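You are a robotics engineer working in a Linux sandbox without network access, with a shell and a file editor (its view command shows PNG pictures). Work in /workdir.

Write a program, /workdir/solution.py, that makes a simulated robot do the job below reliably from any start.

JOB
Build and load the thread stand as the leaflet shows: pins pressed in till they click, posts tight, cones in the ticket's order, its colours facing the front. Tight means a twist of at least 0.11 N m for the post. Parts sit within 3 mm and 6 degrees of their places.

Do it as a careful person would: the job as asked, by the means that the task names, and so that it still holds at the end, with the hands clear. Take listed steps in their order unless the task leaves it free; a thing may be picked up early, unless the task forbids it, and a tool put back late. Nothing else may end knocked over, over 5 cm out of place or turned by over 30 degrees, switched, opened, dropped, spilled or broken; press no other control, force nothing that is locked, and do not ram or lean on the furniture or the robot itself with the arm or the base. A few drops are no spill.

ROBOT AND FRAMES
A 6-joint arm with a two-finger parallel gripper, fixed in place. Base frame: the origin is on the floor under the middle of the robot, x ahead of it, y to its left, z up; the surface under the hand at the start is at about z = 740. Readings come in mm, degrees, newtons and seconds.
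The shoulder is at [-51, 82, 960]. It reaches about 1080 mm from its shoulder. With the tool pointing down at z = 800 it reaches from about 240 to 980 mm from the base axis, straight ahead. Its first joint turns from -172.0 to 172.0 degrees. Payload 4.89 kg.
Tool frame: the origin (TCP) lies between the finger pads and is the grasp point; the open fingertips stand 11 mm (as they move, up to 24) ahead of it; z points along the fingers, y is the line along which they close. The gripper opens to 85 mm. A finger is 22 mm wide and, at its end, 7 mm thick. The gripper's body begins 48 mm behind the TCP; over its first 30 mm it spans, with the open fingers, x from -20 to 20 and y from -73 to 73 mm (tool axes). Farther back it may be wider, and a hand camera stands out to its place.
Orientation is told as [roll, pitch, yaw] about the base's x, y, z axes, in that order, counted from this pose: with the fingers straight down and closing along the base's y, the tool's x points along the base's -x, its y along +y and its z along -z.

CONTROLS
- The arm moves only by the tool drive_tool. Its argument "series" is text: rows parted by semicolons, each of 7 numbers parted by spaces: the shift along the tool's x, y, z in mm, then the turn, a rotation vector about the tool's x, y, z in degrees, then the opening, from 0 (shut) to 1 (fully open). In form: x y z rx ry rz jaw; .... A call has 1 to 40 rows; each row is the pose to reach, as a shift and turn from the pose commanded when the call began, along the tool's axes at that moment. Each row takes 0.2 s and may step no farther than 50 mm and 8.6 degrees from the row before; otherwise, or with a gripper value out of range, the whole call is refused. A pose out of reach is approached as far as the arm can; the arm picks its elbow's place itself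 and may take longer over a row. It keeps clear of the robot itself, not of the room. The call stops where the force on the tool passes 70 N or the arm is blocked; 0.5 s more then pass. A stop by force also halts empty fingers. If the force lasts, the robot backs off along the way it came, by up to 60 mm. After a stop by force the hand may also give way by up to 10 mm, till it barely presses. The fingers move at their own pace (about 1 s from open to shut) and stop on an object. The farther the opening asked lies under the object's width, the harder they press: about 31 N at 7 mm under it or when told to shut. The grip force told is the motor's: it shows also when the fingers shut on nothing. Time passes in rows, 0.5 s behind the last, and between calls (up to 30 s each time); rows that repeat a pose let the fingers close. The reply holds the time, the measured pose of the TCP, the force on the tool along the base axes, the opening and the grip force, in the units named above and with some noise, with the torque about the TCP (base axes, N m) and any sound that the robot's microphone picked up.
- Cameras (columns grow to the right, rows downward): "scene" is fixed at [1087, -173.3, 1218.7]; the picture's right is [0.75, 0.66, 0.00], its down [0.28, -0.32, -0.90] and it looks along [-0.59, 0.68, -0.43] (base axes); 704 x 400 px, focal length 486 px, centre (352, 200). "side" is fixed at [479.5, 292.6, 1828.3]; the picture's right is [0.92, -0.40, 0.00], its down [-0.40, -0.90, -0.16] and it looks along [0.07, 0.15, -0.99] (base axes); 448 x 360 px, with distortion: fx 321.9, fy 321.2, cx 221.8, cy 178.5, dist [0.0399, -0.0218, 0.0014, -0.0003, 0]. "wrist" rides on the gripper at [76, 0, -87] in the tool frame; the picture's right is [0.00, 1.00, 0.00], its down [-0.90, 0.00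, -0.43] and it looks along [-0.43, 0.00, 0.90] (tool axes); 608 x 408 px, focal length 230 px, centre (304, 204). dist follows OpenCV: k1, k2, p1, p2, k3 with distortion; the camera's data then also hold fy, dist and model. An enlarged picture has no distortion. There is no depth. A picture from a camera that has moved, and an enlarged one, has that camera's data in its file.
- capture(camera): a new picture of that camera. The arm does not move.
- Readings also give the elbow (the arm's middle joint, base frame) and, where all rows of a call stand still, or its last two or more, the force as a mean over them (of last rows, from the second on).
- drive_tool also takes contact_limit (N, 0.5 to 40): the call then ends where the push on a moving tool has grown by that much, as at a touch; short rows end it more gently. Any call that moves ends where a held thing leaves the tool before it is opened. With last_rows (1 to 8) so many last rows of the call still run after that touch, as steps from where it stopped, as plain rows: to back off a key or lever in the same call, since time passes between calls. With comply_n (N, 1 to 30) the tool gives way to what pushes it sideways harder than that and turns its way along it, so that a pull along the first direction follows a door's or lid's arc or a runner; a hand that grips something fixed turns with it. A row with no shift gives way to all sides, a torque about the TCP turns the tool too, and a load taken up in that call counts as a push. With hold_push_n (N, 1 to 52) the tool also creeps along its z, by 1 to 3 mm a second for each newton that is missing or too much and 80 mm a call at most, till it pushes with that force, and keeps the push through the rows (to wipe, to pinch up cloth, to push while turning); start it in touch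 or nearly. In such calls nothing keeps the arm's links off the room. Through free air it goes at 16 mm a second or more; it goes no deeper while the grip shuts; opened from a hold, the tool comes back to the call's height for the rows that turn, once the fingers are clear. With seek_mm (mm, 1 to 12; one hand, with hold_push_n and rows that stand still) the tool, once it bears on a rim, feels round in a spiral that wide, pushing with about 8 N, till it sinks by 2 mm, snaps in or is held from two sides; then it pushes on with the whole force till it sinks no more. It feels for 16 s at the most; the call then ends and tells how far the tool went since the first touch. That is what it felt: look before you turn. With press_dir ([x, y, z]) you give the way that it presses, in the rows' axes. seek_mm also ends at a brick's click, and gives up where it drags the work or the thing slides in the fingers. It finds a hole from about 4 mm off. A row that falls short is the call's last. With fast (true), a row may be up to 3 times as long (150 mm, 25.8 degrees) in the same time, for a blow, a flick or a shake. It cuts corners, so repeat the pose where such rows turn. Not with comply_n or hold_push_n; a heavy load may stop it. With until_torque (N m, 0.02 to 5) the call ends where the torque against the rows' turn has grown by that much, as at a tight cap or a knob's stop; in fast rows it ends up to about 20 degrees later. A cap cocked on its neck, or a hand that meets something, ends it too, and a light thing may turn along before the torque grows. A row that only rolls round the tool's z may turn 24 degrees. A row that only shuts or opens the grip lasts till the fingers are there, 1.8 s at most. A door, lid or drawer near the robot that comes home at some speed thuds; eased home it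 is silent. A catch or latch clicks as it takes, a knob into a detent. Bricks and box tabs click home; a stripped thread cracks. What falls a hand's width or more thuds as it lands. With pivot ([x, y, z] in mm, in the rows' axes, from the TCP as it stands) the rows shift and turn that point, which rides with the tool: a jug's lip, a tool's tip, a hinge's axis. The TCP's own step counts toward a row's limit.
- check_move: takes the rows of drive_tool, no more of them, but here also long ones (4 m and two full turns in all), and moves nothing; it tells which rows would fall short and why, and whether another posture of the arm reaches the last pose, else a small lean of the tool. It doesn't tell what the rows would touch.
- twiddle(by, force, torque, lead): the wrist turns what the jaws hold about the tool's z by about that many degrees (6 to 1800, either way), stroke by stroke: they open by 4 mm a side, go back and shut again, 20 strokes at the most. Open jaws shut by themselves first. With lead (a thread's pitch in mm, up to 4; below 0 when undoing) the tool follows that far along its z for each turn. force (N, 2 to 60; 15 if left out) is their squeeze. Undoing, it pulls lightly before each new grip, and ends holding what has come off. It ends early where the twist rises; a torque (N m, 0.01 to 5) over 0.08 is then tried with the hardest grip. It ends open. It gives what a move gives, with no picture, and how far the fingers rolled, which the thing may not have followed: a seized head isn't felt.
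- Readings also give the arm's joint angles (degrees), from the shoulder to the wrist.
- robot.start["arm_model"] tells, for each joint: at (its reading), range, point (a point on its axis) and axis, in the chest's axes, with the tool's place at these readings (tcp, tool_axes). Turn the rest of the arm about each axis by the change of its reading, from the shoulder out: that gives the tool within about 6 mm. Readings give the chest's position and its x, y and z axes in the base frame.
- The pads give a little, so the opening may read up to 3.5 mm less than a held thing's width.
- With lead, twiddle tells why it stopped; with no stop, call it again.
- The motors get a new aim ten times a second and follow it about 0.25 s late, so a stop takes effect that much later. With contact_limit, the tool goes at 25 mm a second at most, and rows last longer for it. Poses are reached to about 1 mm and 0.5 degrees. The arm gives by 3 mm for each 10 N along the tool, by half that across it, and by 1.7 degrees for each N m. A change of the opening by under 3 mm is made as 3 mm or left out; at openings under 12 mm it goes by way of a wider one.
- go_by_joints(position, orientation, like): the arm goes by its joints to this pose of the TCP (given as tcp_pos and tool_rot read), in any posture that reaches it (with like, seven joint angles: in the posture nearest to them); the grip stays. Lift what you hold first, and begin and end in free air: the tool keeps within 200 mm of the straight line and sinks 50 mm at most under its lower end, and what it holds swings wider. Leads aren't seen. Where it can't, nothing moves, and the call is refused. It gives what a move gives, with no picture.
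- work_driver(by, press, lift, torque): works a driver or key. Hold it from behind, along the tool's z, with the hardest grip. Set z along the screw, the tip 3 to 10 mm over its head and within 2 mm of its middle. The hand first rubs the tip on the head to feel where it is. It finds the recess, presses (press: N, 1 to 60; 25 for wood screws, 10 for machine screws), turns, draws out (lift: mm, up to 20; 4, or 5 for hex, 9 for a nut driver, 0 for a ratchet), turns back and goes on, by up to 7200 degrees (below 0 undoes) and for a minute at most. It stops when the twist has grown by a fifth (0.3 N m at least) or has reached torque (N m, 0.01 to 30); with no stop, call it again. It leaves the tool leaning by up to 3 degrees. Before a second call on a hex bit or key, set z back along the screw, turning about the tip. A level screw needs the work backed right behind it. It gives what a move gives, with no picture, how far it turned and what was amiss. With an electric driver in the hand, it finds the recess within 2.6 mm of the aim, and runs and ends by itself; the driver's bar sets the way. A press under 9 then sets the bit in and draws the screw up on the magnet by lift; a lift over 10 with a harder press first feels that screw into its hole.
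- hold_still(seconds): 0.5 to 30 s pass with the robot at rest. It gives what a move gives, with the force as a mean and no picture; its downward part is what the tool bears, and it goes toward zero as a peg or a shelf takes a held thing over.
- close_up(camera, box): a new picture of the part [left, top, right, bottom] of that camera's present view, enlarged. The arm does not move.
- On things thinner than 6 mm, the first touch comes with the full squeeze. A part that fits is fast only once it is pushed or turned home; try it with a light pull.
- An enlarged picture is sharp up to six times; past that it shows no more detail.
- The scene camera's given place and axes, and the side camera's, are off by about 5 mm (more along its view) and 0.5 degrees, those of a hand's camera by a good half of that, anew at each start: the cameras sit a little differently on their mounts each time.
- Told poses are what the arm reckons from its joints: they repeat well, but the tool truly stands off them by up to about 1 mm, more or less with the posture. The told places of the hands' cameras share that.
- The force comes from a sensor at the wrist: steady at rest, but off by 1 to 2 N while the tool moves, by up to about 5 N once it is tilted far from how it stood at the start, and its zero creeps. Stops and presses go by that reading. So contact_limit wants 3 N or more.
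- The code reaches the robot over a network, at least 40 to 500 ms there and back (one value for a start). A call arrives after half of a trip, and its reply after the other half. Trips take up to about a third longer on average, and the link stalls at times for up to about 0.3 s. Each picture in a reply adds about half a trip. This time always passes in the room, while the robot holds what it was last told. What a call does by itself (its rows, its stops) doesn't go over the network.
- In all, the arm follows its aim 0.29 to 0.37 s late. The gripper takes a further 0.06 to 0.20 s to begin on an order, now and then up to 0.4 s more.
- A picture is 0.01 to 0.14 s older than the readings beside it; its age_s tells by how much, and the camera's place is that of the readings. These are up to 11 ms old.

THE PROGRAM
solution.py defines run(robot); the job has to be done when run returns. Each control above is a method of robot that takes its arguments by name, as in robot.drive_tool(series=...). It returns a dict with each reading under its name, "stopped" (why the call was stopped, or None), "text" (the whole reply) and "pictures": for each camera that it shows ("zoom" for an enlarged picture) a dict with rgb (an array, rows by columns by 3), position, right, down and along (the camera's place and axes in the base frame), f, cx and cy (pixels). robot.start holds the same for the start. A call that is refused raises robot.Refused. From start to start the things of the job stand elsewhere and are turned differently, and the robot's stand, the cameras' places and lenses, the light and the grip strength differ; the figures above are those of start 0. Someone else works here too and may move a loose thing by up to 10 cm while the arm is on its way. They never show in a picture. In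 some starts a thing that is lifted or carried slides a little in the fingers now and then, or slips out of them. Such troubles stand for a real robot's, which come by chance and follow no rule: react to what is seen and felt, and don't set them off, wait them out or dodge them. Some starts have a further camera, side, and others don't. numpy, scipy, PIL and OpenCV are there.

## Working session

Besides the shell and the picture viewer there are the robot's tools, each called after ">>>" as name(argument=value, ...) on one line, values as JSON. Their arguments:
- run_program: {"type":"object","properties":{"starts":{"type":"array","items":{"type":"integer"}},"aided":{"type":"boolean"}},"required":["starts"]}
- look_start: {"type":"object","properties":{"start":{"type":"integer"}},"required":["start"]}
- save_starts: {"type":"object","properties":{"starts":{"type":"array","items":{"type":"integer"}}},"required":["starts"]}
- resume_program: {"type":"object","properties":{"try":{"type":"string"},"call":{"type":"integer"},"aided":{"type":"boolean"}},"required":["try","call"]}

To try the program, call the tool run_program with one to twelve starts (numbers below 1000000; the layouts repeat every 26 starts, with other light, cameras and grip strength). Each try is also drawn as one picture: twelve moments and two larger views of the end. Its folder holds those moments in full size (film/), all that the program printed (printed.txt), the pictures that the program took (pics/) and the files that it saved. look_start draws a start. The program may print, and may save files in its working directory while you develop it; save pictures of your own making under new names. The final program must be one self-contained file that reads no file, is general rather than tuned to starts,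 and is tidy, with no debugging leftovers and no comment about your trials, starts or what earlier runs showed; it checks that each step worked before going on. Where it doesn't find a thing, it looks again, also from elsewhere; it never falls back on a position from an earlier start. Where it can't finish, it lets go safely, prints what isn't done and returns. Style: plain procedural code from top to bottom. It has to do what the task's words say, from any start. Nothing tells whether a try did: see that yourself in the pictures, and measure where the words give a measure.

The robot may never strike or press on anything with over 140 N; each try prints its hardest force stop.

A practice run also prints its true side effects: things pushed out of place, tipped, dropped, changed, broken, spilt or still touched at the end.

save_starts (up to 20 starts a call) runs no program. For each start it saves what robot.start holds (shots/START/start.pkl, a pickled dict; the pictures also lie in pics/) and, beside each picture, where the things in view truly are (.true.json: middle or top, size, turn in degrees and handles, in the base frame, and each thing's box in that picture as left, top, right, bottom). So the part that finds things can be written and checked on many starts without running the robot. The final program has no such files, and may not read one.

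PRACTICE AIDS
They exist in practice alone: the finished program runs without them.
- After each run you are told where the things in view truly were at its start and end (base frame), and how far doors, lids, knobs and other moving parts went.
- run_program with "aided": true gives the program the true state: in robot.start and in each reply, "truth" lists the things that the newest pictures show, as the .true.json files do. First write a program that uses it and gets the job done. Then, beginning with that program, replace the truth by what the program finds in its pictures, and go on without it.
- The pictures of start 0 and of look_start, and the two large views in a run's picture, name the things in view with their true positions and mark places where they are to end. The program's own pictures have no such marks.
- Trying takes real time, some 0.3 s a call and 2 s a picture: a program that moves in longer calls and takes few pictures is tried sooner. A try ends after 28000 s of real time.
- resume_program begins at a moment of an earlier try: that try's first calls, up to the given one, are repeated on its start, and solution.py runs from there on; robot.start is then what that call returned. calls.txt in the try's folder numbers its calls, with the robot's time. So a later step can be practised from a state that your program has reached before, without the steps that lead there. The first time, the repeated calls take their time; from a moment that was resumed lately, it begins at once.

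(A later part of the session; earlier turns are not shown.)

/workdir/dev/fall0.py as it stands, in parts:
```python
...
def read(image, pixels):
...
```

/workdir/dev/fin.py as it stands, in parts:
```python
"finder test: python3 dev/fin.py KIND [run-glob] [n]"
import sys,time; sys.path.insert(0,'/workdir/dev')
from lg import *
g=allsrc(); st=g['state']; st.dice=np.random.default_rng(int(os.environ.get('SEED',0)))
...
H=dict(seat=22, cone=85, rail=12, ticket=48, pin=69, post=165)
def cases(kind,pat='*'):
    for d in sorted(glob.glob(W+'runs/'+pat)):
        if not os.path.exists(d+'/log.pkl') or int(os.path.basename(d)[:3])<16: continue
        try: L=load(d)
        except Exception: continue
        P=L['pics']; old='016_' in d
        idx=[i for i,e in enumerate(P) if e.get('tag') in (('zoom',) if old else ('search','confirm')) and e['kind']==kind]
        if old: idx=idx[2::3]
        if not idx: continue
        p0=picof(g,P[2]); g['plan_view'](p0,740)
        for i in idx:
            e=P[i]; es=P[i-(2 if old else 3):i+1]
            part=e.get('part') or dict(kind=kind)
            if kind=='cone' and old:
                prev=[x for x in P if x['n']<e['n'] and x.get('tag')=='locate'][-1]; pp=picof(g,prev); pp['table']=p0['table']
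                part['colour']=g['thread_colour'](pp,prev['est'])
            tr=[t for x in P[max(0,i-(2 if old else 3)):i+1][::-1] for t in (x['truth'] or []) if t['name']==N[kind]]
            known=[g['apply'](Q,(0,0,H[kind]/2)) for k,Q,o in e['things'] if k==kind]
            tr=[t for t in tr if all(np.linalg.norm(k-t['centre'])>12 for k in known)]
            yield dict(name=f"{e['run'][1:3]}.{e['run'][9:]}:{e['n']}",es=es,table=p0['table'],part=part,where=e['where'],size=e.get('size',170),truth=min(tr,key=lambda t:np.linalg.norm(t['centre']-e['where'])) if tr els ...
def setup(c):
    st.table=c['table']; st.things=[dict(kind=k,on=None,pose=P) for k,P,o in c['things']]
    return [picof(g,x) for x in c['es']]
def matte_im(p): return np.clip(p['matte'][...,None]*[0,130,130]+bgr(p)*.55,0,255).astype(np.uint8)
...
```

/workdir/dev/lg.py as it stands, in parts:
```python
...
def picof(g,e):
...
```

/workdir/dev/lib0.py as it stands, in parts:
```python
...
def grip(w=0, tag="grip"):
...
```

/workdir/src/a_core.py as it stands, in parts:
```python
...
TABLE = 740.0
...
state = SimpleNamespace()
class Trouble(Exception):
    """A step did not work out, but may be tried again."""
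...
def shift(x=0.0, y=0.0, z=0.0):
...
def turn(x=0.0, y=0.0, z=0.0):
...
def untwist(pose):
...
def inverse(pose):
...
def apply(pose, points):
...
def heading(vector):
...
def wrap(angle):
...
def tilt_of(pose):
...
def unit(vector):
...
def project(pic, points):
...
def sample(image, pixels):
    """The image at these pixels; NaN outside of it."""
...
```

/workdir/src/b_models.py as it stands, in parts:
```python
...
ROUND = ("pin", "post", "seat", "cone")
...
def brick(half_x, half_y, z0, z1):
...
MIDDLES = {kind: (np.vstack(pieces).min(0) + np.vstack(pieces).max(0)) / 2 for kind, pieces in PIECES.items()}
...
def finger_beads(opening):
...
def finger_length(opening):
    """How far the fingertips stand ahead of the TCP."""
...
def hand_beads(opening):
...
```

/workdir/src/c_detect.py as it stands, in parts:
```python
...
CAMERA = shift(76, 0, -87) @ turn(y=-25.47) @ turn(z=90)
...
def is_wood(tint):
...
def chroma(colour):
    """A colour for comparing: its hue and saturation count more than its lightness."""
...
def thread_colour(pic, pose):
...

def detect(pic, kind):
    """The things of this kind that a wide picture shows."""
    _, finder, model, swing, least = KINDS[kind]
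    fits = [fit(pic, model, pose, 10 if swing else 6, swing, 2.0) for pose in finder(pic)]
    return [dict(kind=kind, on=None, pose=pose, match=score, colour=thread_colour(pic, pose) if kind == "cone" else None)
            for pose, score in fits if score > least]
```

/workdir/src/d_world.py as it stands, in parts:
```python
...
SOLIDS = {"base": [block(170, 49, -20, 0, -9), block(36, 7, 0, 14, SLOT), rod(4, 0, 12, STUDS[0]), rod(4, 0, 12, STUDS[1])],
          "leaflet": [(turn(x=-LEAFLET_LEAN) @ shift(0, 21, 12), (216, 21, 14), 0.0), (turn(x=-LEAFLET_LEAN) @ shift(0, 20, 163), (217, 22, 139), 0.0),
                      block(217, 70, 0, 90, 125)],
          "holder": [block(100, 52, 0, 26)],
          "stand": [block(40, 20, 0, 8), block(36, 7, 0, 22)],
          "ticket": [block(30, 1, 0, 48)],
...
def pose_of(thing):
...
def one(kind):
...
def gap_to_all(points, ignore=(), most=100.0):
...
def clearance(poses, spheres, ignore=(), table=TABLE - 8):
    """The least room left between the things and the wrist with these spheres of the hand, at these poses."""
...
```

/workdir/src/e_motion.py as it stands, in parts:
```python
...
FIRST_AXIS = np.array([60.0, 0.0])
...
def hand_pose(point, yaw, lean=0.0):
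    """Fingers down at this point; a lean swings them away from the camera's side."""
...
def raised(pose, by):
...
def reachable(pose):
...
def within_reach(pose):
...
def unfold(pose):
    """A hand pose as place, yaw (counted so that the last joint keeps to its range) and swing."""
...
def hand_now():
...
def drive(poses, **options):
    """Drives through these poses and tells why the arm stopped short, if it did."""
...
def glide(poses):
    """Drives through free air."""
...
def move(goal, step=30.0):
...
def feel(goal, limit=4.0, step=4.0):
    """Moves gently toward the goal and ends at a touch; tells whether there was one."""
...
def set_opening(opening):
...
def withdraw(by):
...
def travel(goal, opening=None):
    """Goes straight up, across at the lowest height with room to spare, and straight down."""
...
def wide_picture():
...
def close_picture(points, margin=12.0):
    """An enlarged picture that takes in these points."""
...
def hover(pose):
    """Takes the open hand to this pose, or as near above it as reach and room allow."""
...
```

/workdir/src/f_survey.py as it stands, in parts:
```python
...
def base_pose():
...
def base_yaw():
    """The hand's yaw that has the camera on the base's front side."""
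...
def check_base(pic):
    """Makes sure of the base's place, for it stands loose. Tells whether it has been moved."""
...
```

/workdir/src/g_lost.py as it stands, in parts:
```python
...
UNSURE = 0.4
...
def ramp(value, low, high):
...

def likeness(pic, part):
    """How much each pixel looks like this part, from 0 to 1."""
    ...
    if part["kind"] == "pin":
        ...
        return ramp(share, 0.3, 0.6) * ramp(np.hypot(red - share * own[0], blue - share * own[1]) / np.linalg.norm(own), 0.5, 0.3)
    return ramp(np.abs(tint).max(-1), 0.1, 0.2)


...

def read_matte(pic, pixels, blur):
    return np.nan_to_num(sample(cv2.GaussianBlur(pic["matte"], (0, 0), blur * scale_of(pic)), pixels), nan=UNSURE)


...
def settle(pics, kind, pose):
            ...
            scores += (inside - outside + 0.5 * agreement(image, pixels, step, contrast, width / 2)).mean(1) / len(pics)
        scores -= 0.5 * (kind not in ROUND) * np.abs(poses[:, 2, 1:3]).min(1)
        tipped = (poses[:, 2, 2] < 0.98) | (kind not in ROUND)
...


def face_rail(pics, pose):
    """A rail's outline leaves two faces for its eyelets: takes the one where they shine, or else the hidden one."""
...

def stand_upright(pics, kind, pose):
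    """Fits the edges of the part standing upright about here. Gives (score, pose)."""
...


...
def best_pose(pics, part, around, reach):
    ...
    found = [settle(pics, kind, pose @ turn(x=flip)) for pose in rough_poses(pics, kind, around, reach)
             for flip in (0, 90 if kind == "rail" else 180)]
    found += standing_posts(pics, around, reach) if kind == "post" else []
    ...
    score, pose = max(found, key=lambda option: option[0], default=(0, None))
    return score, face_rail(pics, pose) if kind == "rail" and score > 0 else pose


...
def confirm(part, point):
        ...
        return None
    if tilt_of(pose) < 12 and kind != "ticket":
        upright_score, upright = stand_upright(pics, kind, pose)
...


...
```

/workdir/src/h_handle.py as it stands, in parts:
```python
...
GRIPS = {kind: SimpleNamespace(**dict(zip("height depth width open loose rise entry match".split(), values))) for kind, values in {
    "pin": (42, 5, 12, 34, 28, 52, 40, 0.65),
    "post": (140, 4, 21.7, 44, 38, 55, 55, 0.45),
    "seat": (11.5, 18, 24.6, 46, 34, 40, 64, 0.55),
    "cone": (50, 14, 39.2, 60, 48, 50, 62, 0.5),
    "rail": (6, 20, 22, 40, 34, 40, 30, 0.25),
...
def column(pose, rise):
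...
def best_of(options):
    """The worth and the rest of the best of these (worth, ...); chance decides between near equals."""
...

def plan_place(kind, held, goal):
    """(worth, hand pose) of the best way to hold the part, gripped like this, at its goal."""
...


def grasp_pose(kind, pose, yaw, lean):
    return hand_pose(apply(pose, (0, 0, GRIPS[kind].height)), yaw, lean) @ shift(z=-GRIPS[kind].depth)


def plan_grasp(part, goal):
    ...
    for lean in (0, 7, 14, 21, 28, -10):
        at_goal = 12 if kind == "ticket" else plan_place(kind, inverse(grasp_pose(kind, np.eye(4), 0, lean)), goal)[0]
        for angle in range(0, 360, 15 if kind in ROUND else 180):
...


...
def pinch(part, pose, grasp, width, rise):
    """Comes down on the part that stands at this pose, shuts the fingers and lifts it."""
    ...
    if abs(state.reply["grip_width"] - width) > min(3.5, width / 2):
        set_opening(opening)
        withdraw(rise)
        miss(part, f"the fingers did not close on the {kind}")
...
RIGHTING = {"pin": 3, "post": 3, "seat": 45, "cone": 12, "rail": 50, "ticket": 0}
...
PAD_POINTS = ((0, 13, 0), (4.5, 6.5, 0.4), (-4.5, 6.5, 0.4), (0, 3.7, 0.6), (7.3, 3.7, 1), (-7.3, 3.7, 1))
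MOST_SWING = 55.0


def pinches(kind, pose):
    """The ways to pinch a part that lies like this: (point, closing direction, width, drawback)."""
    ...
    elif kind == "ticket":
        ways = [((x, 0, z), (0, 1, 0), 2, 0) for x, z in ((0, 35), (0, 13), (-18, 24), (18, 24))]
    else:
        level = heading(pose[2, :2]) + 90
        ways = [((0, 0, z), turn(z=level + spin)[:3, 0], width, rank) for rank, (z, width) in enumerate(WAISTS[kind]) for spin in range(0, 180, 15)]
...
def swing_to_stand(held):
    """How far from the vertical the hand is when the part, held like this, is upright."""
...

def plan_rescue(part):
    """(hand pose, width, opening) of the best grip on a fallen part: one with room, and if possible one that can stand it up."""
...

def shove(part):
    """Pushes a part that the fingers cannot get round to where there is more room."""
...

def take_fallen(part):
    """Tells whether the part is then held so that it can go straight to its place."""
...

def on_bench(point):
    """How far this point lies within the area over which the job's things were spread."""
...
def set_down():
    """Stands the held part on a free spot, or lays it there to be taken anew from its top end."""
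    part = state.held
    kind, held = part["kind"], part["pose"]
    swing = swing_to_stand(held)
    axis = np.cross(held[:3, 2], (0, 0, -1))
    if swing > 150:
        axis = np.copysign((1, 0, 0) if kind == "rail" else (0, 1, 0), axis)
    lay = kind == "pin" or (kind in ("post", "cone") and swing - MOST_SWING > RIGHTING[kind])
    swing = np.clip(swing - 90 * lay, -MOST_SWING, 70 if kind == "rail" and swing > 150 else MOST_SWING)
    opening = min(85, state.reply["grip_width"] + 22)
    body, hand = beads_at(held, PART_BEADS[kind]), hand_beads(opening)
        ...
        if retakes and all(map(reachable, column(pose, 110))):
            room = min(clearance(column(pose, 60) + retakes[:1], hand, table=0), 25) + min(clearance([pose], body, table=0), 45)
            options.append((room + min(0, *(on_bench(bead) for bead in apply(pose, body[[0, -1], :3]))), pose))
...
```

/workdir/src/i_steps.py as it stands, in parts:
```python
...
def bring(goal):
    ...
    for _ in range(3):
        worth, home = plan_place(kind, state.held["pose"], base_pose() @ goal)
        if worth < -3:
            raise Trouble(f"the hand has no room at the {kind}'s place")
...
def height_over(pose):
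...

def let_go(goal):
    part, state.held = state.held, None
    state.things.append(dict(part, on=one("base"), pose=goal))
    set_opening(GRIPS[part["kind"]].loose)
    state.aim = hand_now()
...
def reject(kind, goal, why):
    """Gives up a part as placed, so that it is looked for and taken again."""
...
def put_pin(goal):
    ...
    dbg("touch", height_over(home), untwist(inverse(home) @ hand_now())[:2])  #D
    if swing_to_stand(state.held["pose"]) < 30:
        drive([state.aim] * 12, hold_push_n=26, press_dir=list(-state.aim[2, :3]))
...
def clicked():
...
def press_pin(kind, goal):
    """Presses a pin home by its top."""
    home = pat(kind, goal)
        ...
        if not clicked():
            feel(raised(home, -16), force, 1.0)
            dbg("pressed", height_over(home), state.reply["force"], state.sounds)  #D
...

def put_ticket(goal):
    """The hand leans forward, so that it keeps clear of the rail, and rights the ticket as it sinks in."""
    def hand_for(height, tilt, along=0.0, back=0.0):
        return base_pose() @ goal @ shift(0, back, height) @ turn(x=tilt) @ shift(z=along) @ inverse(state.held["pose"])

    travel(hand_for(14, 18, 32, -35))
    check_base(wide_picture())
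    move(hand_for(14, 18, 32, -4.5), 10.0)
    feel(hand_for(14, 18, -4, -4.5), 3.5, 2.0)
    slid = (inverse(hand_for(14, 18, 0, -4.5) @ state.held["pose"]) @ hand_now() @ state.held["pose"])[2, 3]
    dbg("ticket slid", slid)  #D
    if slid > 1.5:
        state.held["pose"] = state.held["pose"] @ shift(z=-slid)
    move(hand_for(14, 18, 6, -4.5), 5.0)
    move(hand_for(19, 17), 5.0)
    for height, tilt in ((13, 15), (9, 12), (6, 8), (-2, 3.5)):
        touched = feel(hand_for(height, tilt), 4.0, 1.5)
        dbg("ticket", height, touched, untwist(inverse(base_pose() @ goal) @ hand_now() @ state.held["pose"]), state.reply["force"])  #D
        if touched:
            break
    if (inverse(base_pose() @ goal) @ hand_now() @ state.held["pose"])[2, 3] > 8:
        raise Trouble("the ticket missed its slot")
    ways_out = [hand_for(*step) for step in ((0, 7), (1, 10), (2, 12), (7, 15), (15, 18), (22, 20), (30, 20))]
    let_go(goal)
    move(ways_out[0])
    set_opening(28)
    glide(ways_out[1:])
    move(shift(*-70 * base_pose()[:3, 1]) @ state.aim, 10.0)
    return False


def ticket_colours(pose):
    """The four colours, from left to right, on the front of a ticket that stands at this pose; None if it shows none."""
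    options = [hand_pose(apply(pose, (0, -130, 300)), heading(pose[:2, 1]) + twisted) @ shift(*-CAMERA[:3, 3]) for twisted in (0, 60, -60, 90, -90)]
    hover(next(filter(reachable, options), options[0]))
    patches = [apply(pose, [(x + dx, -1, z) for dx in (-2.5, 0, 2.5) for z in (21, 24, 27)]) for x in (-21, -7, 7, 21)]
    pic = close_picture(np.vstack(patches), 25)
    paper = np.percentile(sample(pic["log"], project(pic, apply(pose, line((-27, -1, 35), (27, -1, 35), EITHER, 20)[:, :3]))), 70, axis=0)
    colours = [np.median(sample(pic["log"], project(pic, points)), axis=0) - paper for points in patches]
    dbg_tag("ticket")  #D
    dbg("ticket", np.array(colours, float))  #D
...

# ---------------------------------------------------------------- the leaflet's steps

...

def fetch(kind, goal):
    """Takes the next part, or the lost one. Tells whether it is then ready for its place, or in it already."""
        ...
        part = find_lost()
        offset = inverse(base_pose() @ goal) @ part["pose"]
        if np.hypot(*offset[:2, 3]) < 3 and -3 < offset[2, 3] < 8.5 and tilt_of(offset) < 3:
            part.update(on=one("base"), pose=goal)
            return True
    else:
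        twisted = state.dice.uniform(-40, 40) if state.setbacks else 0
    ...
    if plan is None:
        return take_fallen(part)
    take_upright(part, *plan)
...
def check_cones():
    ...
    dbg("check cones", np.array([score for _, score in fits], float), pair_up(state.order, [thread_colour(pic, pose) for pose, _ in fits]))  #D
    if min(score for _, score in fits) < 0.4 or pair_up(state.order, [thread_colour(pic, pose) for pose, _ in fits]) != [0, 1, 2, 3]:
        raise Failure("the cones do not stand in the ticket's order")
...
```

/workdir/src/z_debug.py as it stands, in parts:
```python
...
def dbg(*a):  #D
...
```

```bash
cd /workdir && cat > /tmp/ed.py <<'EOF'
def sub(f,a,b):
    f='/workdir/src/'+f; s=open(f).read(); assert s.count(a)==1,(f,s.count(a),a); open(f,'w').write(s.replace(a,b))
def span(f,a,b,new):
    f='/workdir/src/'+f; s=open(f).read(); i=s.index(a); j=s.index(b,i) if b else len(s); open(f,'w').write(s[:i]+new+s[j:])
EOF
cp /tmp/ed.py dev/ed.py; cat > /tmp/e1.py <<'EOF'
import sys; sys.path.insert(0,'/workdir/dev')
from ed import *
# ---- colours of the ticket: shared by the finder and the steps
sub('c_detect.py','''def detect(pic, kind):''','''def patch_colours(pic, pose):
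    """The four colours, from left to right, on the front of a ticket at this pose; None if it shows none."""
    def seen(points):
        return sample(pic["log"], project(pic, apply(pose, points)))

    paper = np.percentile(seen([(x, -1, 35) for x in range(-27, 28, 3)]), 70, axis=0)
    colours = [np.median(seen([(x + dx, -1, z) for dx in (-2.5, 0, 2.5) for z in (21, 24, 27)]), axis=0) - paper for x in (-21, -7, 7, 21)]
    return [chroma(colour) for colour in colours] if sum(np.ptp(colour) > 0.2 for colour in colours) >= 3 else None


def pair_up(wanted, seen):
    """For each wanted colour, the index of the seen colour that goes with it."""
    return list(linear_sum_assignment(np.nan_to_num([[((a - b) ** 2).sum() for b in seen] for a in wanted]))[1])


def in_order(colours):
    return colours is not None and pair_up(state.order, colours) == [0, 1, 2, 3]


def detect(pic, kind):''')
f='g_lost.py'
sub(f,'''def likeness(pic, part):''','''def cover(pic, solids):
    """The pixels that these solids take up; each comes with the pose of its thing."""
    mask = np.zeros_like(pic["clear"])
    for pose, (place, half, _) in solids:
        corners = project(pic, apply(pose @ place, brick(half[0], half[1], -half[2], half[2])))
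        cv2.fillConvexPoly(mask, cv2.convexHull(np.clip(corners, -9999, 9999).astype(np.int32)), 1)
    return mask


def likeness(pic, part):''')
span(f,'    return ramp(np.abs(tint).max(-1), 0.1, 0.2)','def read_matte','''    paper = ramp(tint.min(-1), 0.1, 0.25) * (1 - (1 - UNSURE) * cover(pic, [(pose_of(one("base")), SOLIDS["base"][0])]))
    return np.maximum(paper, ramp(np.ptp(tint, axis=-1), 0.2, 0.35) * ~is_wood(tint))


def add_matte(pic, part):
    """Notes where the picture may show the part; behind the hand and the known things that is unsure."""
    known = cover(pic, [(pose_of(thing), solid) for thing in state.things
                        for solid in SOLIDS[thing["kind"]][thing["kind"] in ("base", "holder", "leaflet", "stand"):]])
    matte = likeness(pic, part).astype(np.float32)
    pic["matte"] = np.where(pic["clear"] < 0.5, UNSURE, np.where(known > 0.5, np.minimum(matte, UNSURE), matte))


''')
sub(f,'''def stand_upright(''','''def face_ticket(pics, pose):
    """A ticket's outline leaves four ways for its print: takes the one that reads right, or else one that hides it."""
    def reads(option):
        return sum(in_order(patch_colours(pic, option)) - 0.3 for pic in pics if unit(apply(inverse(option), pic["eye"][:3, 3]))[1] < -0.25)

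    return max((pose @ shift(z=24) @ turn(*half) @ shift(z=-24) for half in np.vstack([np.zeros(3), 180 * np.eye(3)])),
               key=lambda option: reads(option) + 0.01 * option[2, 2])


def stand_upright(''')
sub(f,'''    return score, face_rail(pics, pose) if kind == "rail" and score > 0 else pose''',
'''    if score > 0 and kind not in ROUND:
        pose = face_rail(pics, pose) if kind == "rail" else face_ticket(pics, pose)
    return score, pose''')
sub(f,'for flip in (0, 90 if kind == "rail" else 180)]','for flip in (0, 180 if kind in ROUND else 90)]')
sub(f,'''    if tilt_of(pose) < 12 and kind != "ticket":''','''    if tilt_of(pose) < {"pin": 4, "post": 4, "ticket": 0}.get(kind, 12):''')
sub(f,'''        scores -= 0.5 * (kind not in ROUND) *''','''        scores -= 0.5 * (kind == "rail") *''')

f='h_handle.py'
span(f,'def plan_place','def grasp_pose','''def release_opening(kind, width):
    return max(GRIPS[kind].loose, width + 8)


def plan_place(kind, held, width, goal):
    """(worth, hand pose) of the best way to hold the part, gripped like this, at its goal."""
    options = []
    for angle in range(0, 360, {"rail": 180, "ticket": 360}.get(kind, 15)):
        pose = goal @ turn(z=angle) @ inverse(held)
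        path = column(pose, GRIPS[kind].entry)
        room = clearance(path, hand_beads(release_opening(kind, width))) if all(map(reachable, path)) else -np.inf
        if room > -3:
            options.append((min(room, 12) - abs(wrap(unfold(pose)[3] - base_yaw())) / 60, pose))
    return best_of(options)


''')
sub(f,'inverse(grasp_pose(kind, np.eye(4), 0, lean)), goal)[0]','inverse(grasp_pose(kind, np.eye(4), 0, lean)), grip.width, goal)[0]')
sub(f,'''MOST_SWING = 55.0
''','''# A flat ticket is too thin for that: it is caught by the very tips, which then rub on what it lies on.
TIP_POINTS = ((0, 3, 0), (9.5, 2.5, 0), (-9.5, 2.5, 0))
MOST_SWING = 55.0
''')
sub(f,'''((0, 35), (0, 13), (-18, 24), (18, 24))]
''','''((0, 35), (0, 13), (-18, 24), (18, 24))]
        ways += [((0, 0, z), (1, 0, 0), 60, abs(z - 36) / 10) for z in (36, 27, 12)] + [((0, 0, 24), (0, 0, 1), 48, 3)]
''')
span(f,'def plan_rescue','def shove','''def fits_goal(kind, held, width, goal):
    """Whether a fallen part, gripped like this, can go straight to its place."""
    return kind in ("pin", "ticket") and swing_to_stand(held) < MOST_SWING + 3 and plan_place(kind, held, width, goal)[1] is not None


def plan_rescue(part, goal):
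    """(hand pose, width, opening) of the best grip on a fallen part: one with room, and if possible one that can stand it up."""
    kind, pose = part["kind"], pose_of(part)
    options = []
    for (point, closing, width, drawback), lean in itertools.product(pinches(kind, pose), (0, 20, -20, 35, -35, 45, -45)):
        across = unit(np.cross(closing, (0, 0, -1)))
        hand = shift(*point)
        hand[:3, :3] = np.column_stack([across, closing, np.cross(across, closing)])
        thin = kind == "ticket" and width > 2
        opening = min(85, width + (10 if thin else 16))
        shut, spread = finger_beads(width), hand_beads(opening)
        for x, z, weakness in TIP_POINTS if thin else PAD_POINTS:
            grasp = hand @ turn(y=lean) @ shift(-x, 0, z - finger_length(width))
            eased = raised(grasp, 3.5 * thin)
            room = clearance([eased], shut, [part], TABLE) if reachable(grasp) and reachable(raised(grasp, 90)) else -1
            room = min(room, clearance(column(eased, 90), spread, (), TABLE)) if room > 0 else room
            if room > 0:
                tilt_left = max(0, swing_to_stand(inverse(grasp) @ pose) - MOST_SWING)
                ease = 3 * min(room + thin, 2) + 0.4 * min(clearance(column(raised(grasp, 8), 80), spread, [part], TABLE), 10)
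                gain = 6 if tilt_left <= RIGHTING[kind] else -tilt_left / 20
                options.append((ease + gain - drawback - weakness - abs(lean) / 50 - 6 * abs(closing[2]), (grasp, width, opening)))
    options.sort(key=lambda option: -option[0])
    return best_of([(worth + 4 * fits_goal(kind, inverse(plan[0]) @ pose, plan[1], goal), plan) for worth, plan in options[:16]])[1]


def lay_flat(part):
    """Sets a pin's or the ticket's pose level on what it lies on, if it does lie level."""
    kind, pose = part["kind"], pose_of(part)
    if kind in ("pin", "ticket") and abs(tilt_of(pose) - 90) < 5 and (kind == "pin" or abs(pose[2, 0]) < 0.09):
        flat = shift(*apply(pose, MIDDLES[kind])) @ turn(z=heading(pose[:2, 2]) - 90) @ turn(x=-90) @ turn(z=180 * (pose[2, 1] > 0)) @ shift(*-MIDDLES[kind])
        gaps = gap_to_all(apply(flat, MIDDLES[kind] + [(0, 0, -15), (0, 0, 15)]) + [0, 0, 2], [part]) - 2 - (6 if kind == "pin" else 1)
        if np.abs(gaps).max() < 3 and np.ptp(gaps) < 0.5:
            part["pose"] = raised(flat, -gaps.mean())


''')
span(f,'def take_fallen','def on_bench','''def take_fallen(part, goal):
    """Tells whether the part is then held so that it can go straight to its place."""
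    lay_flat(part)
    plan = plan_rescue(part, goal)
    if plan is None:
        shove(part)
        return False
    grasp, width, opening = plan
    dbg("rescue", part["kind"], tilt_of(pose_of(part)), pose_of(part)[2, [1, 3]], "swing", 180 - tilt_of(grasp), swing_to_stand(inverse(grasp) @ pose_of(part)), width, (inverse(grasp) @ pose_of(part))[:3, 3])  #D
    travel(raised(grasp, 50), opening)
    pinch(part, pose_of(part), grasp, width, 50)
    return fits_goal(part["kind"], state.held["pose"], width, goal)


''')
sub(f,'''"""Stands the held part on a free spot, or lays it there to be taken anew from its top end."""''','''"""Stands the held part on a free spot, or lays it there to be taken anew; the ticket is laid face up."""''')
sub(f,'''    swing = swing_to_stand(held)
    axis = np.cross(held[:3, 2], (0, 0, -1))
''','''    up = -held[:3, 1] if kind == "ticket" else held[:3, 2]
    swing, axis = np.degrees(np.arccos(np.clip(-up[2], -1, 1))), np.cross(up, (0, 0, -1))
''')
sub(f,'70 if kind == "rail" and swing > 150 else MOST_SWING','70 if kind not in ROUND and swing > 120 else MOST_SWING')
sub(f,'opening = min(85, state.reply["grip_width"] + 22)','opening = min(85, state.reply["grip_width"] + (12 if kind == "ticket" else 22))')
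sub(f,'column(pose, 60) + retakes[:1]','column(pose, 60) + retakes[:1] + [pose @ shift(z=-35)]')
sub(f,'''    set_opening(opening)
    withdraw(30)''','''    set_opening(opening)
    move(within_reach(state.aim @ shift(z=-35)), 15.0)''')

f='i_steps.py'
sub(f,'''        worth, home = plan_place(kind, state.held["pose"], base_pose() @ goal)
        if worth < -3:''','''        worth, home = plan_place(kind, state.held["pose"], state.reply["grip_width"], base_pose() @ goal)
        if home is None:''')
sub(f,'set_opening(GRIPS[part["kind"]].loose)','set_opening(release_opening(part["kind"], state.reply["grip_width"]))')
span(f,'    if swing_to_stand(state.held["pose"]) < 30:','    let_go(goal)','''    for force in (26 if swing_to_stand(state.held["pose"]) < 30 else 15, 2):
        if not clicked():
            drive([state.aim] * 12, hold_push_n=force, press_dir=list(-state.aim[2, :3]))
            dbg("pushed", force, height_over(home), (hand_now() - home)[:2, 3], state.reply["force"], state.sounds)  #D
''')
sub(f,'''    """Presses a pin home by its top."""''','''    """Presses a pin home by its top. The arm gives outward under load, so it aims a little inward."""''')
sub(f,'feel(raised(home, -16), force, 1.0)','feel(shift(*3 * unit(FIRST_AXIS - home[:2, 3]), -16) @ home, force, 1.0)')
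span(f,'def put_ticket','# ---------------------------------------------------------------- the leaflet','''def put_ticket(goal):
    """Feels for the slot's rim, then lets the ticket in. A hand above it leans forward, to keep clear of the rail."""
    held, leans = state.held["pose"], swing_to_stand(state.held["pose"]) < 25

    def hand_for(height, tilt, along=0.0, back=0.0):
        return base_pose() @ goal @ shift(0, back, height) @ turn(x=tilt * leans) @ shift(z=along) @ inverse(held)

    travel(hand_for(14, 18, 32, -35))
    check_base(wide_picture())
    try:
        move(hand_for(14, 18, 32, -4.5), 10.0)
        feel(hand_for(14, 18, -4, -4.5), 3.5, 2.0)
        slid = (inverse(hand_for(14, 18, 0, -4.5) @ held) @ hand_now() @ held)[2, 3]
        dbg("ticket slid", slid)  #D
        held = held @ shift(z=-slid * (slid > 1.5))
        move(hand_for(14, 18, 6, -4.5), 5.0)
        move(hand_for(19, 17), 5.0)
        for height, tilt in ((13, 15), (9, 12), (6, 8), (-2, 3.5)):
            touched = feel(hand_for(height, tilt), 4.0, 1.5)
            dbg("ticket", height, touched, untwist(inverse(base_pose() @ goal) @ hand_now() @ held), state.reply["force"])  #D
            if touched:
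                break
        if (inverse(base_pose() @ goal) @ hand_now() @ held)[2, 3] > 11.5:
            raise Trouble("the ticket missed its slot")
        let_go(goal)
        move(hand_for(0, 7))
        set_opening(max(28, state.opening))
        glide([hand_for(*step) for step in ((1, 10), (2, 12), (7, 15), (15, 18), (22, 20))])
    finally:
        move(hand_for(30, 20), 10.0)
        move(hand_for(30, 20, 0, -70), 10.0)
    return False


def ticket_colours(pose):
    """Looks at the front of a ticket that stands at this pose."""
    options = [hand_pose(apply(pose, (0, -130, 300)), heading(pose[:2, 1]) + twisted) @ shift(*-CAMERA[:3, 3]) for twisted in (0, 60, -60, 90, -90)]
    hover(next(filter(reachable, options), options[0]))
    return patch_colours(close_picture(apply(pose, brick(24, 1, 21, 27)), 25), pose)


def check_ticket(kind, goal):
    if not in_order(ticket_colours(base_pose() @ goal)):
        reject(kind, goal, "the ticket does not show its colours in the slot")


''')
sub(f,'''        offset = inverse(base_pose() @ goal) @ part["pose"]
        if np.hypot(*offset[:2, 3]) < 3 and -3 < offset[2, 3] < 8.5 and tilt_of(offset) < 3:
            part.update(on=one("base"), pose=goal)
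            return True
''','''        if stands_at(part, base_pose() @ goal):
            part.update(on=one("base"), pose=goal)
            return True
        for rack in (shift(z=8), shift(z=8) @ turn(z=180)):
            if kind == "ticket" and stands_at(part, pose_of(one("stand")) @ rack):
                part.update(on=one("stand"), pose=rack)
''')
sub(f,'return take_fallen(part)','return take_fallen(part, base_pose() @ goal)')
sub(f,'''def fetch(kind, goal):''','''def stands_at(part, pose):
    offset = inverse(pose) @ pose_of(part)
    if part["kind"] == "ticket":
        return np.linalg.norm(offset[:3, 3]) < 8 and np.linalg.norm(untwist(offset)[3:]) < 20
    return np.hypot(*offset[:2, 3]) < 3 and -3 < offset[2, 3] < 8.5 and tilt_of(offset) < 3


def fetch(kind, goal):''')
sub(f,''' or pair_up(state.order, [thread_colour(pic, pose) for pose, _ in fits]) != [0, 1, 2, 3]:''',''' or not in_order([thread_colour(pic, pose) for pose, _ in fits]):''')
EOF
python3 /tmp/e1.py && python3 build.py && python3 - <<'EOF'
import re
s=open('/workdir/dev/fin.py').read()
s=s.replace("    return [picof(g,x) for x in c['es']]","    st.order=ORDER\n    return [picof(g,x) for x in c['es']]").replace("def cases(","ORDER=[g['chroma'](np.log(np.array(c)+20.)-np.log(235)) for c in ((105,65,160),(220,155,185),(220,185,65),(70,125,70))]\ndef cases(",1)
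open('/workdir/dev/fin.py','w').write(s)
EOF
python3 dev/fin.py ticket
```

```text
1885 lines
16.27:366 zoom 2.4s there -- 0.59 [98, -21, 40] t30/8
16.29:359 zoom 2.4s there -- 0.31 [133, 152, -44] t33/2
16.30:365 zoom 2.2s there -- 0.50 [139, 112, 5] t54/65
16.32:366 zoom 2.0s there -- 0.65 [12, -97, 12] t66/98
16.33:370 zoom 2.5s there -- 0.66 [79, 48, 13] t38/22
19.39:375 search 2.7s there -- -0.02 [-173, -171, -23] t90/0
true 4 [0.94, 1.03, 1.16, 1.19] false 7 [0.66, 0.65, 0.59, 0.5, 0.31, 0.15, -0.02]
```

```bash
cd /workdir && ls && wc -l src/*.py
```

```text
build.py
dev
m.py
mont.py
pics
pr.sh
runs
shots
solution.py
src
start0
tab.py
  225 src/a_core.py
  159 src/b_models.py
  173 src/c_detect.py
  130 src/d_world.py
  182 src/e_motion.py
  107 src/f_survey.py
  268 src/g_lost.py
  273 src/h_handle.py
  322 src/i_steps.py
   28 src/z_debug.py
 1867 total
```

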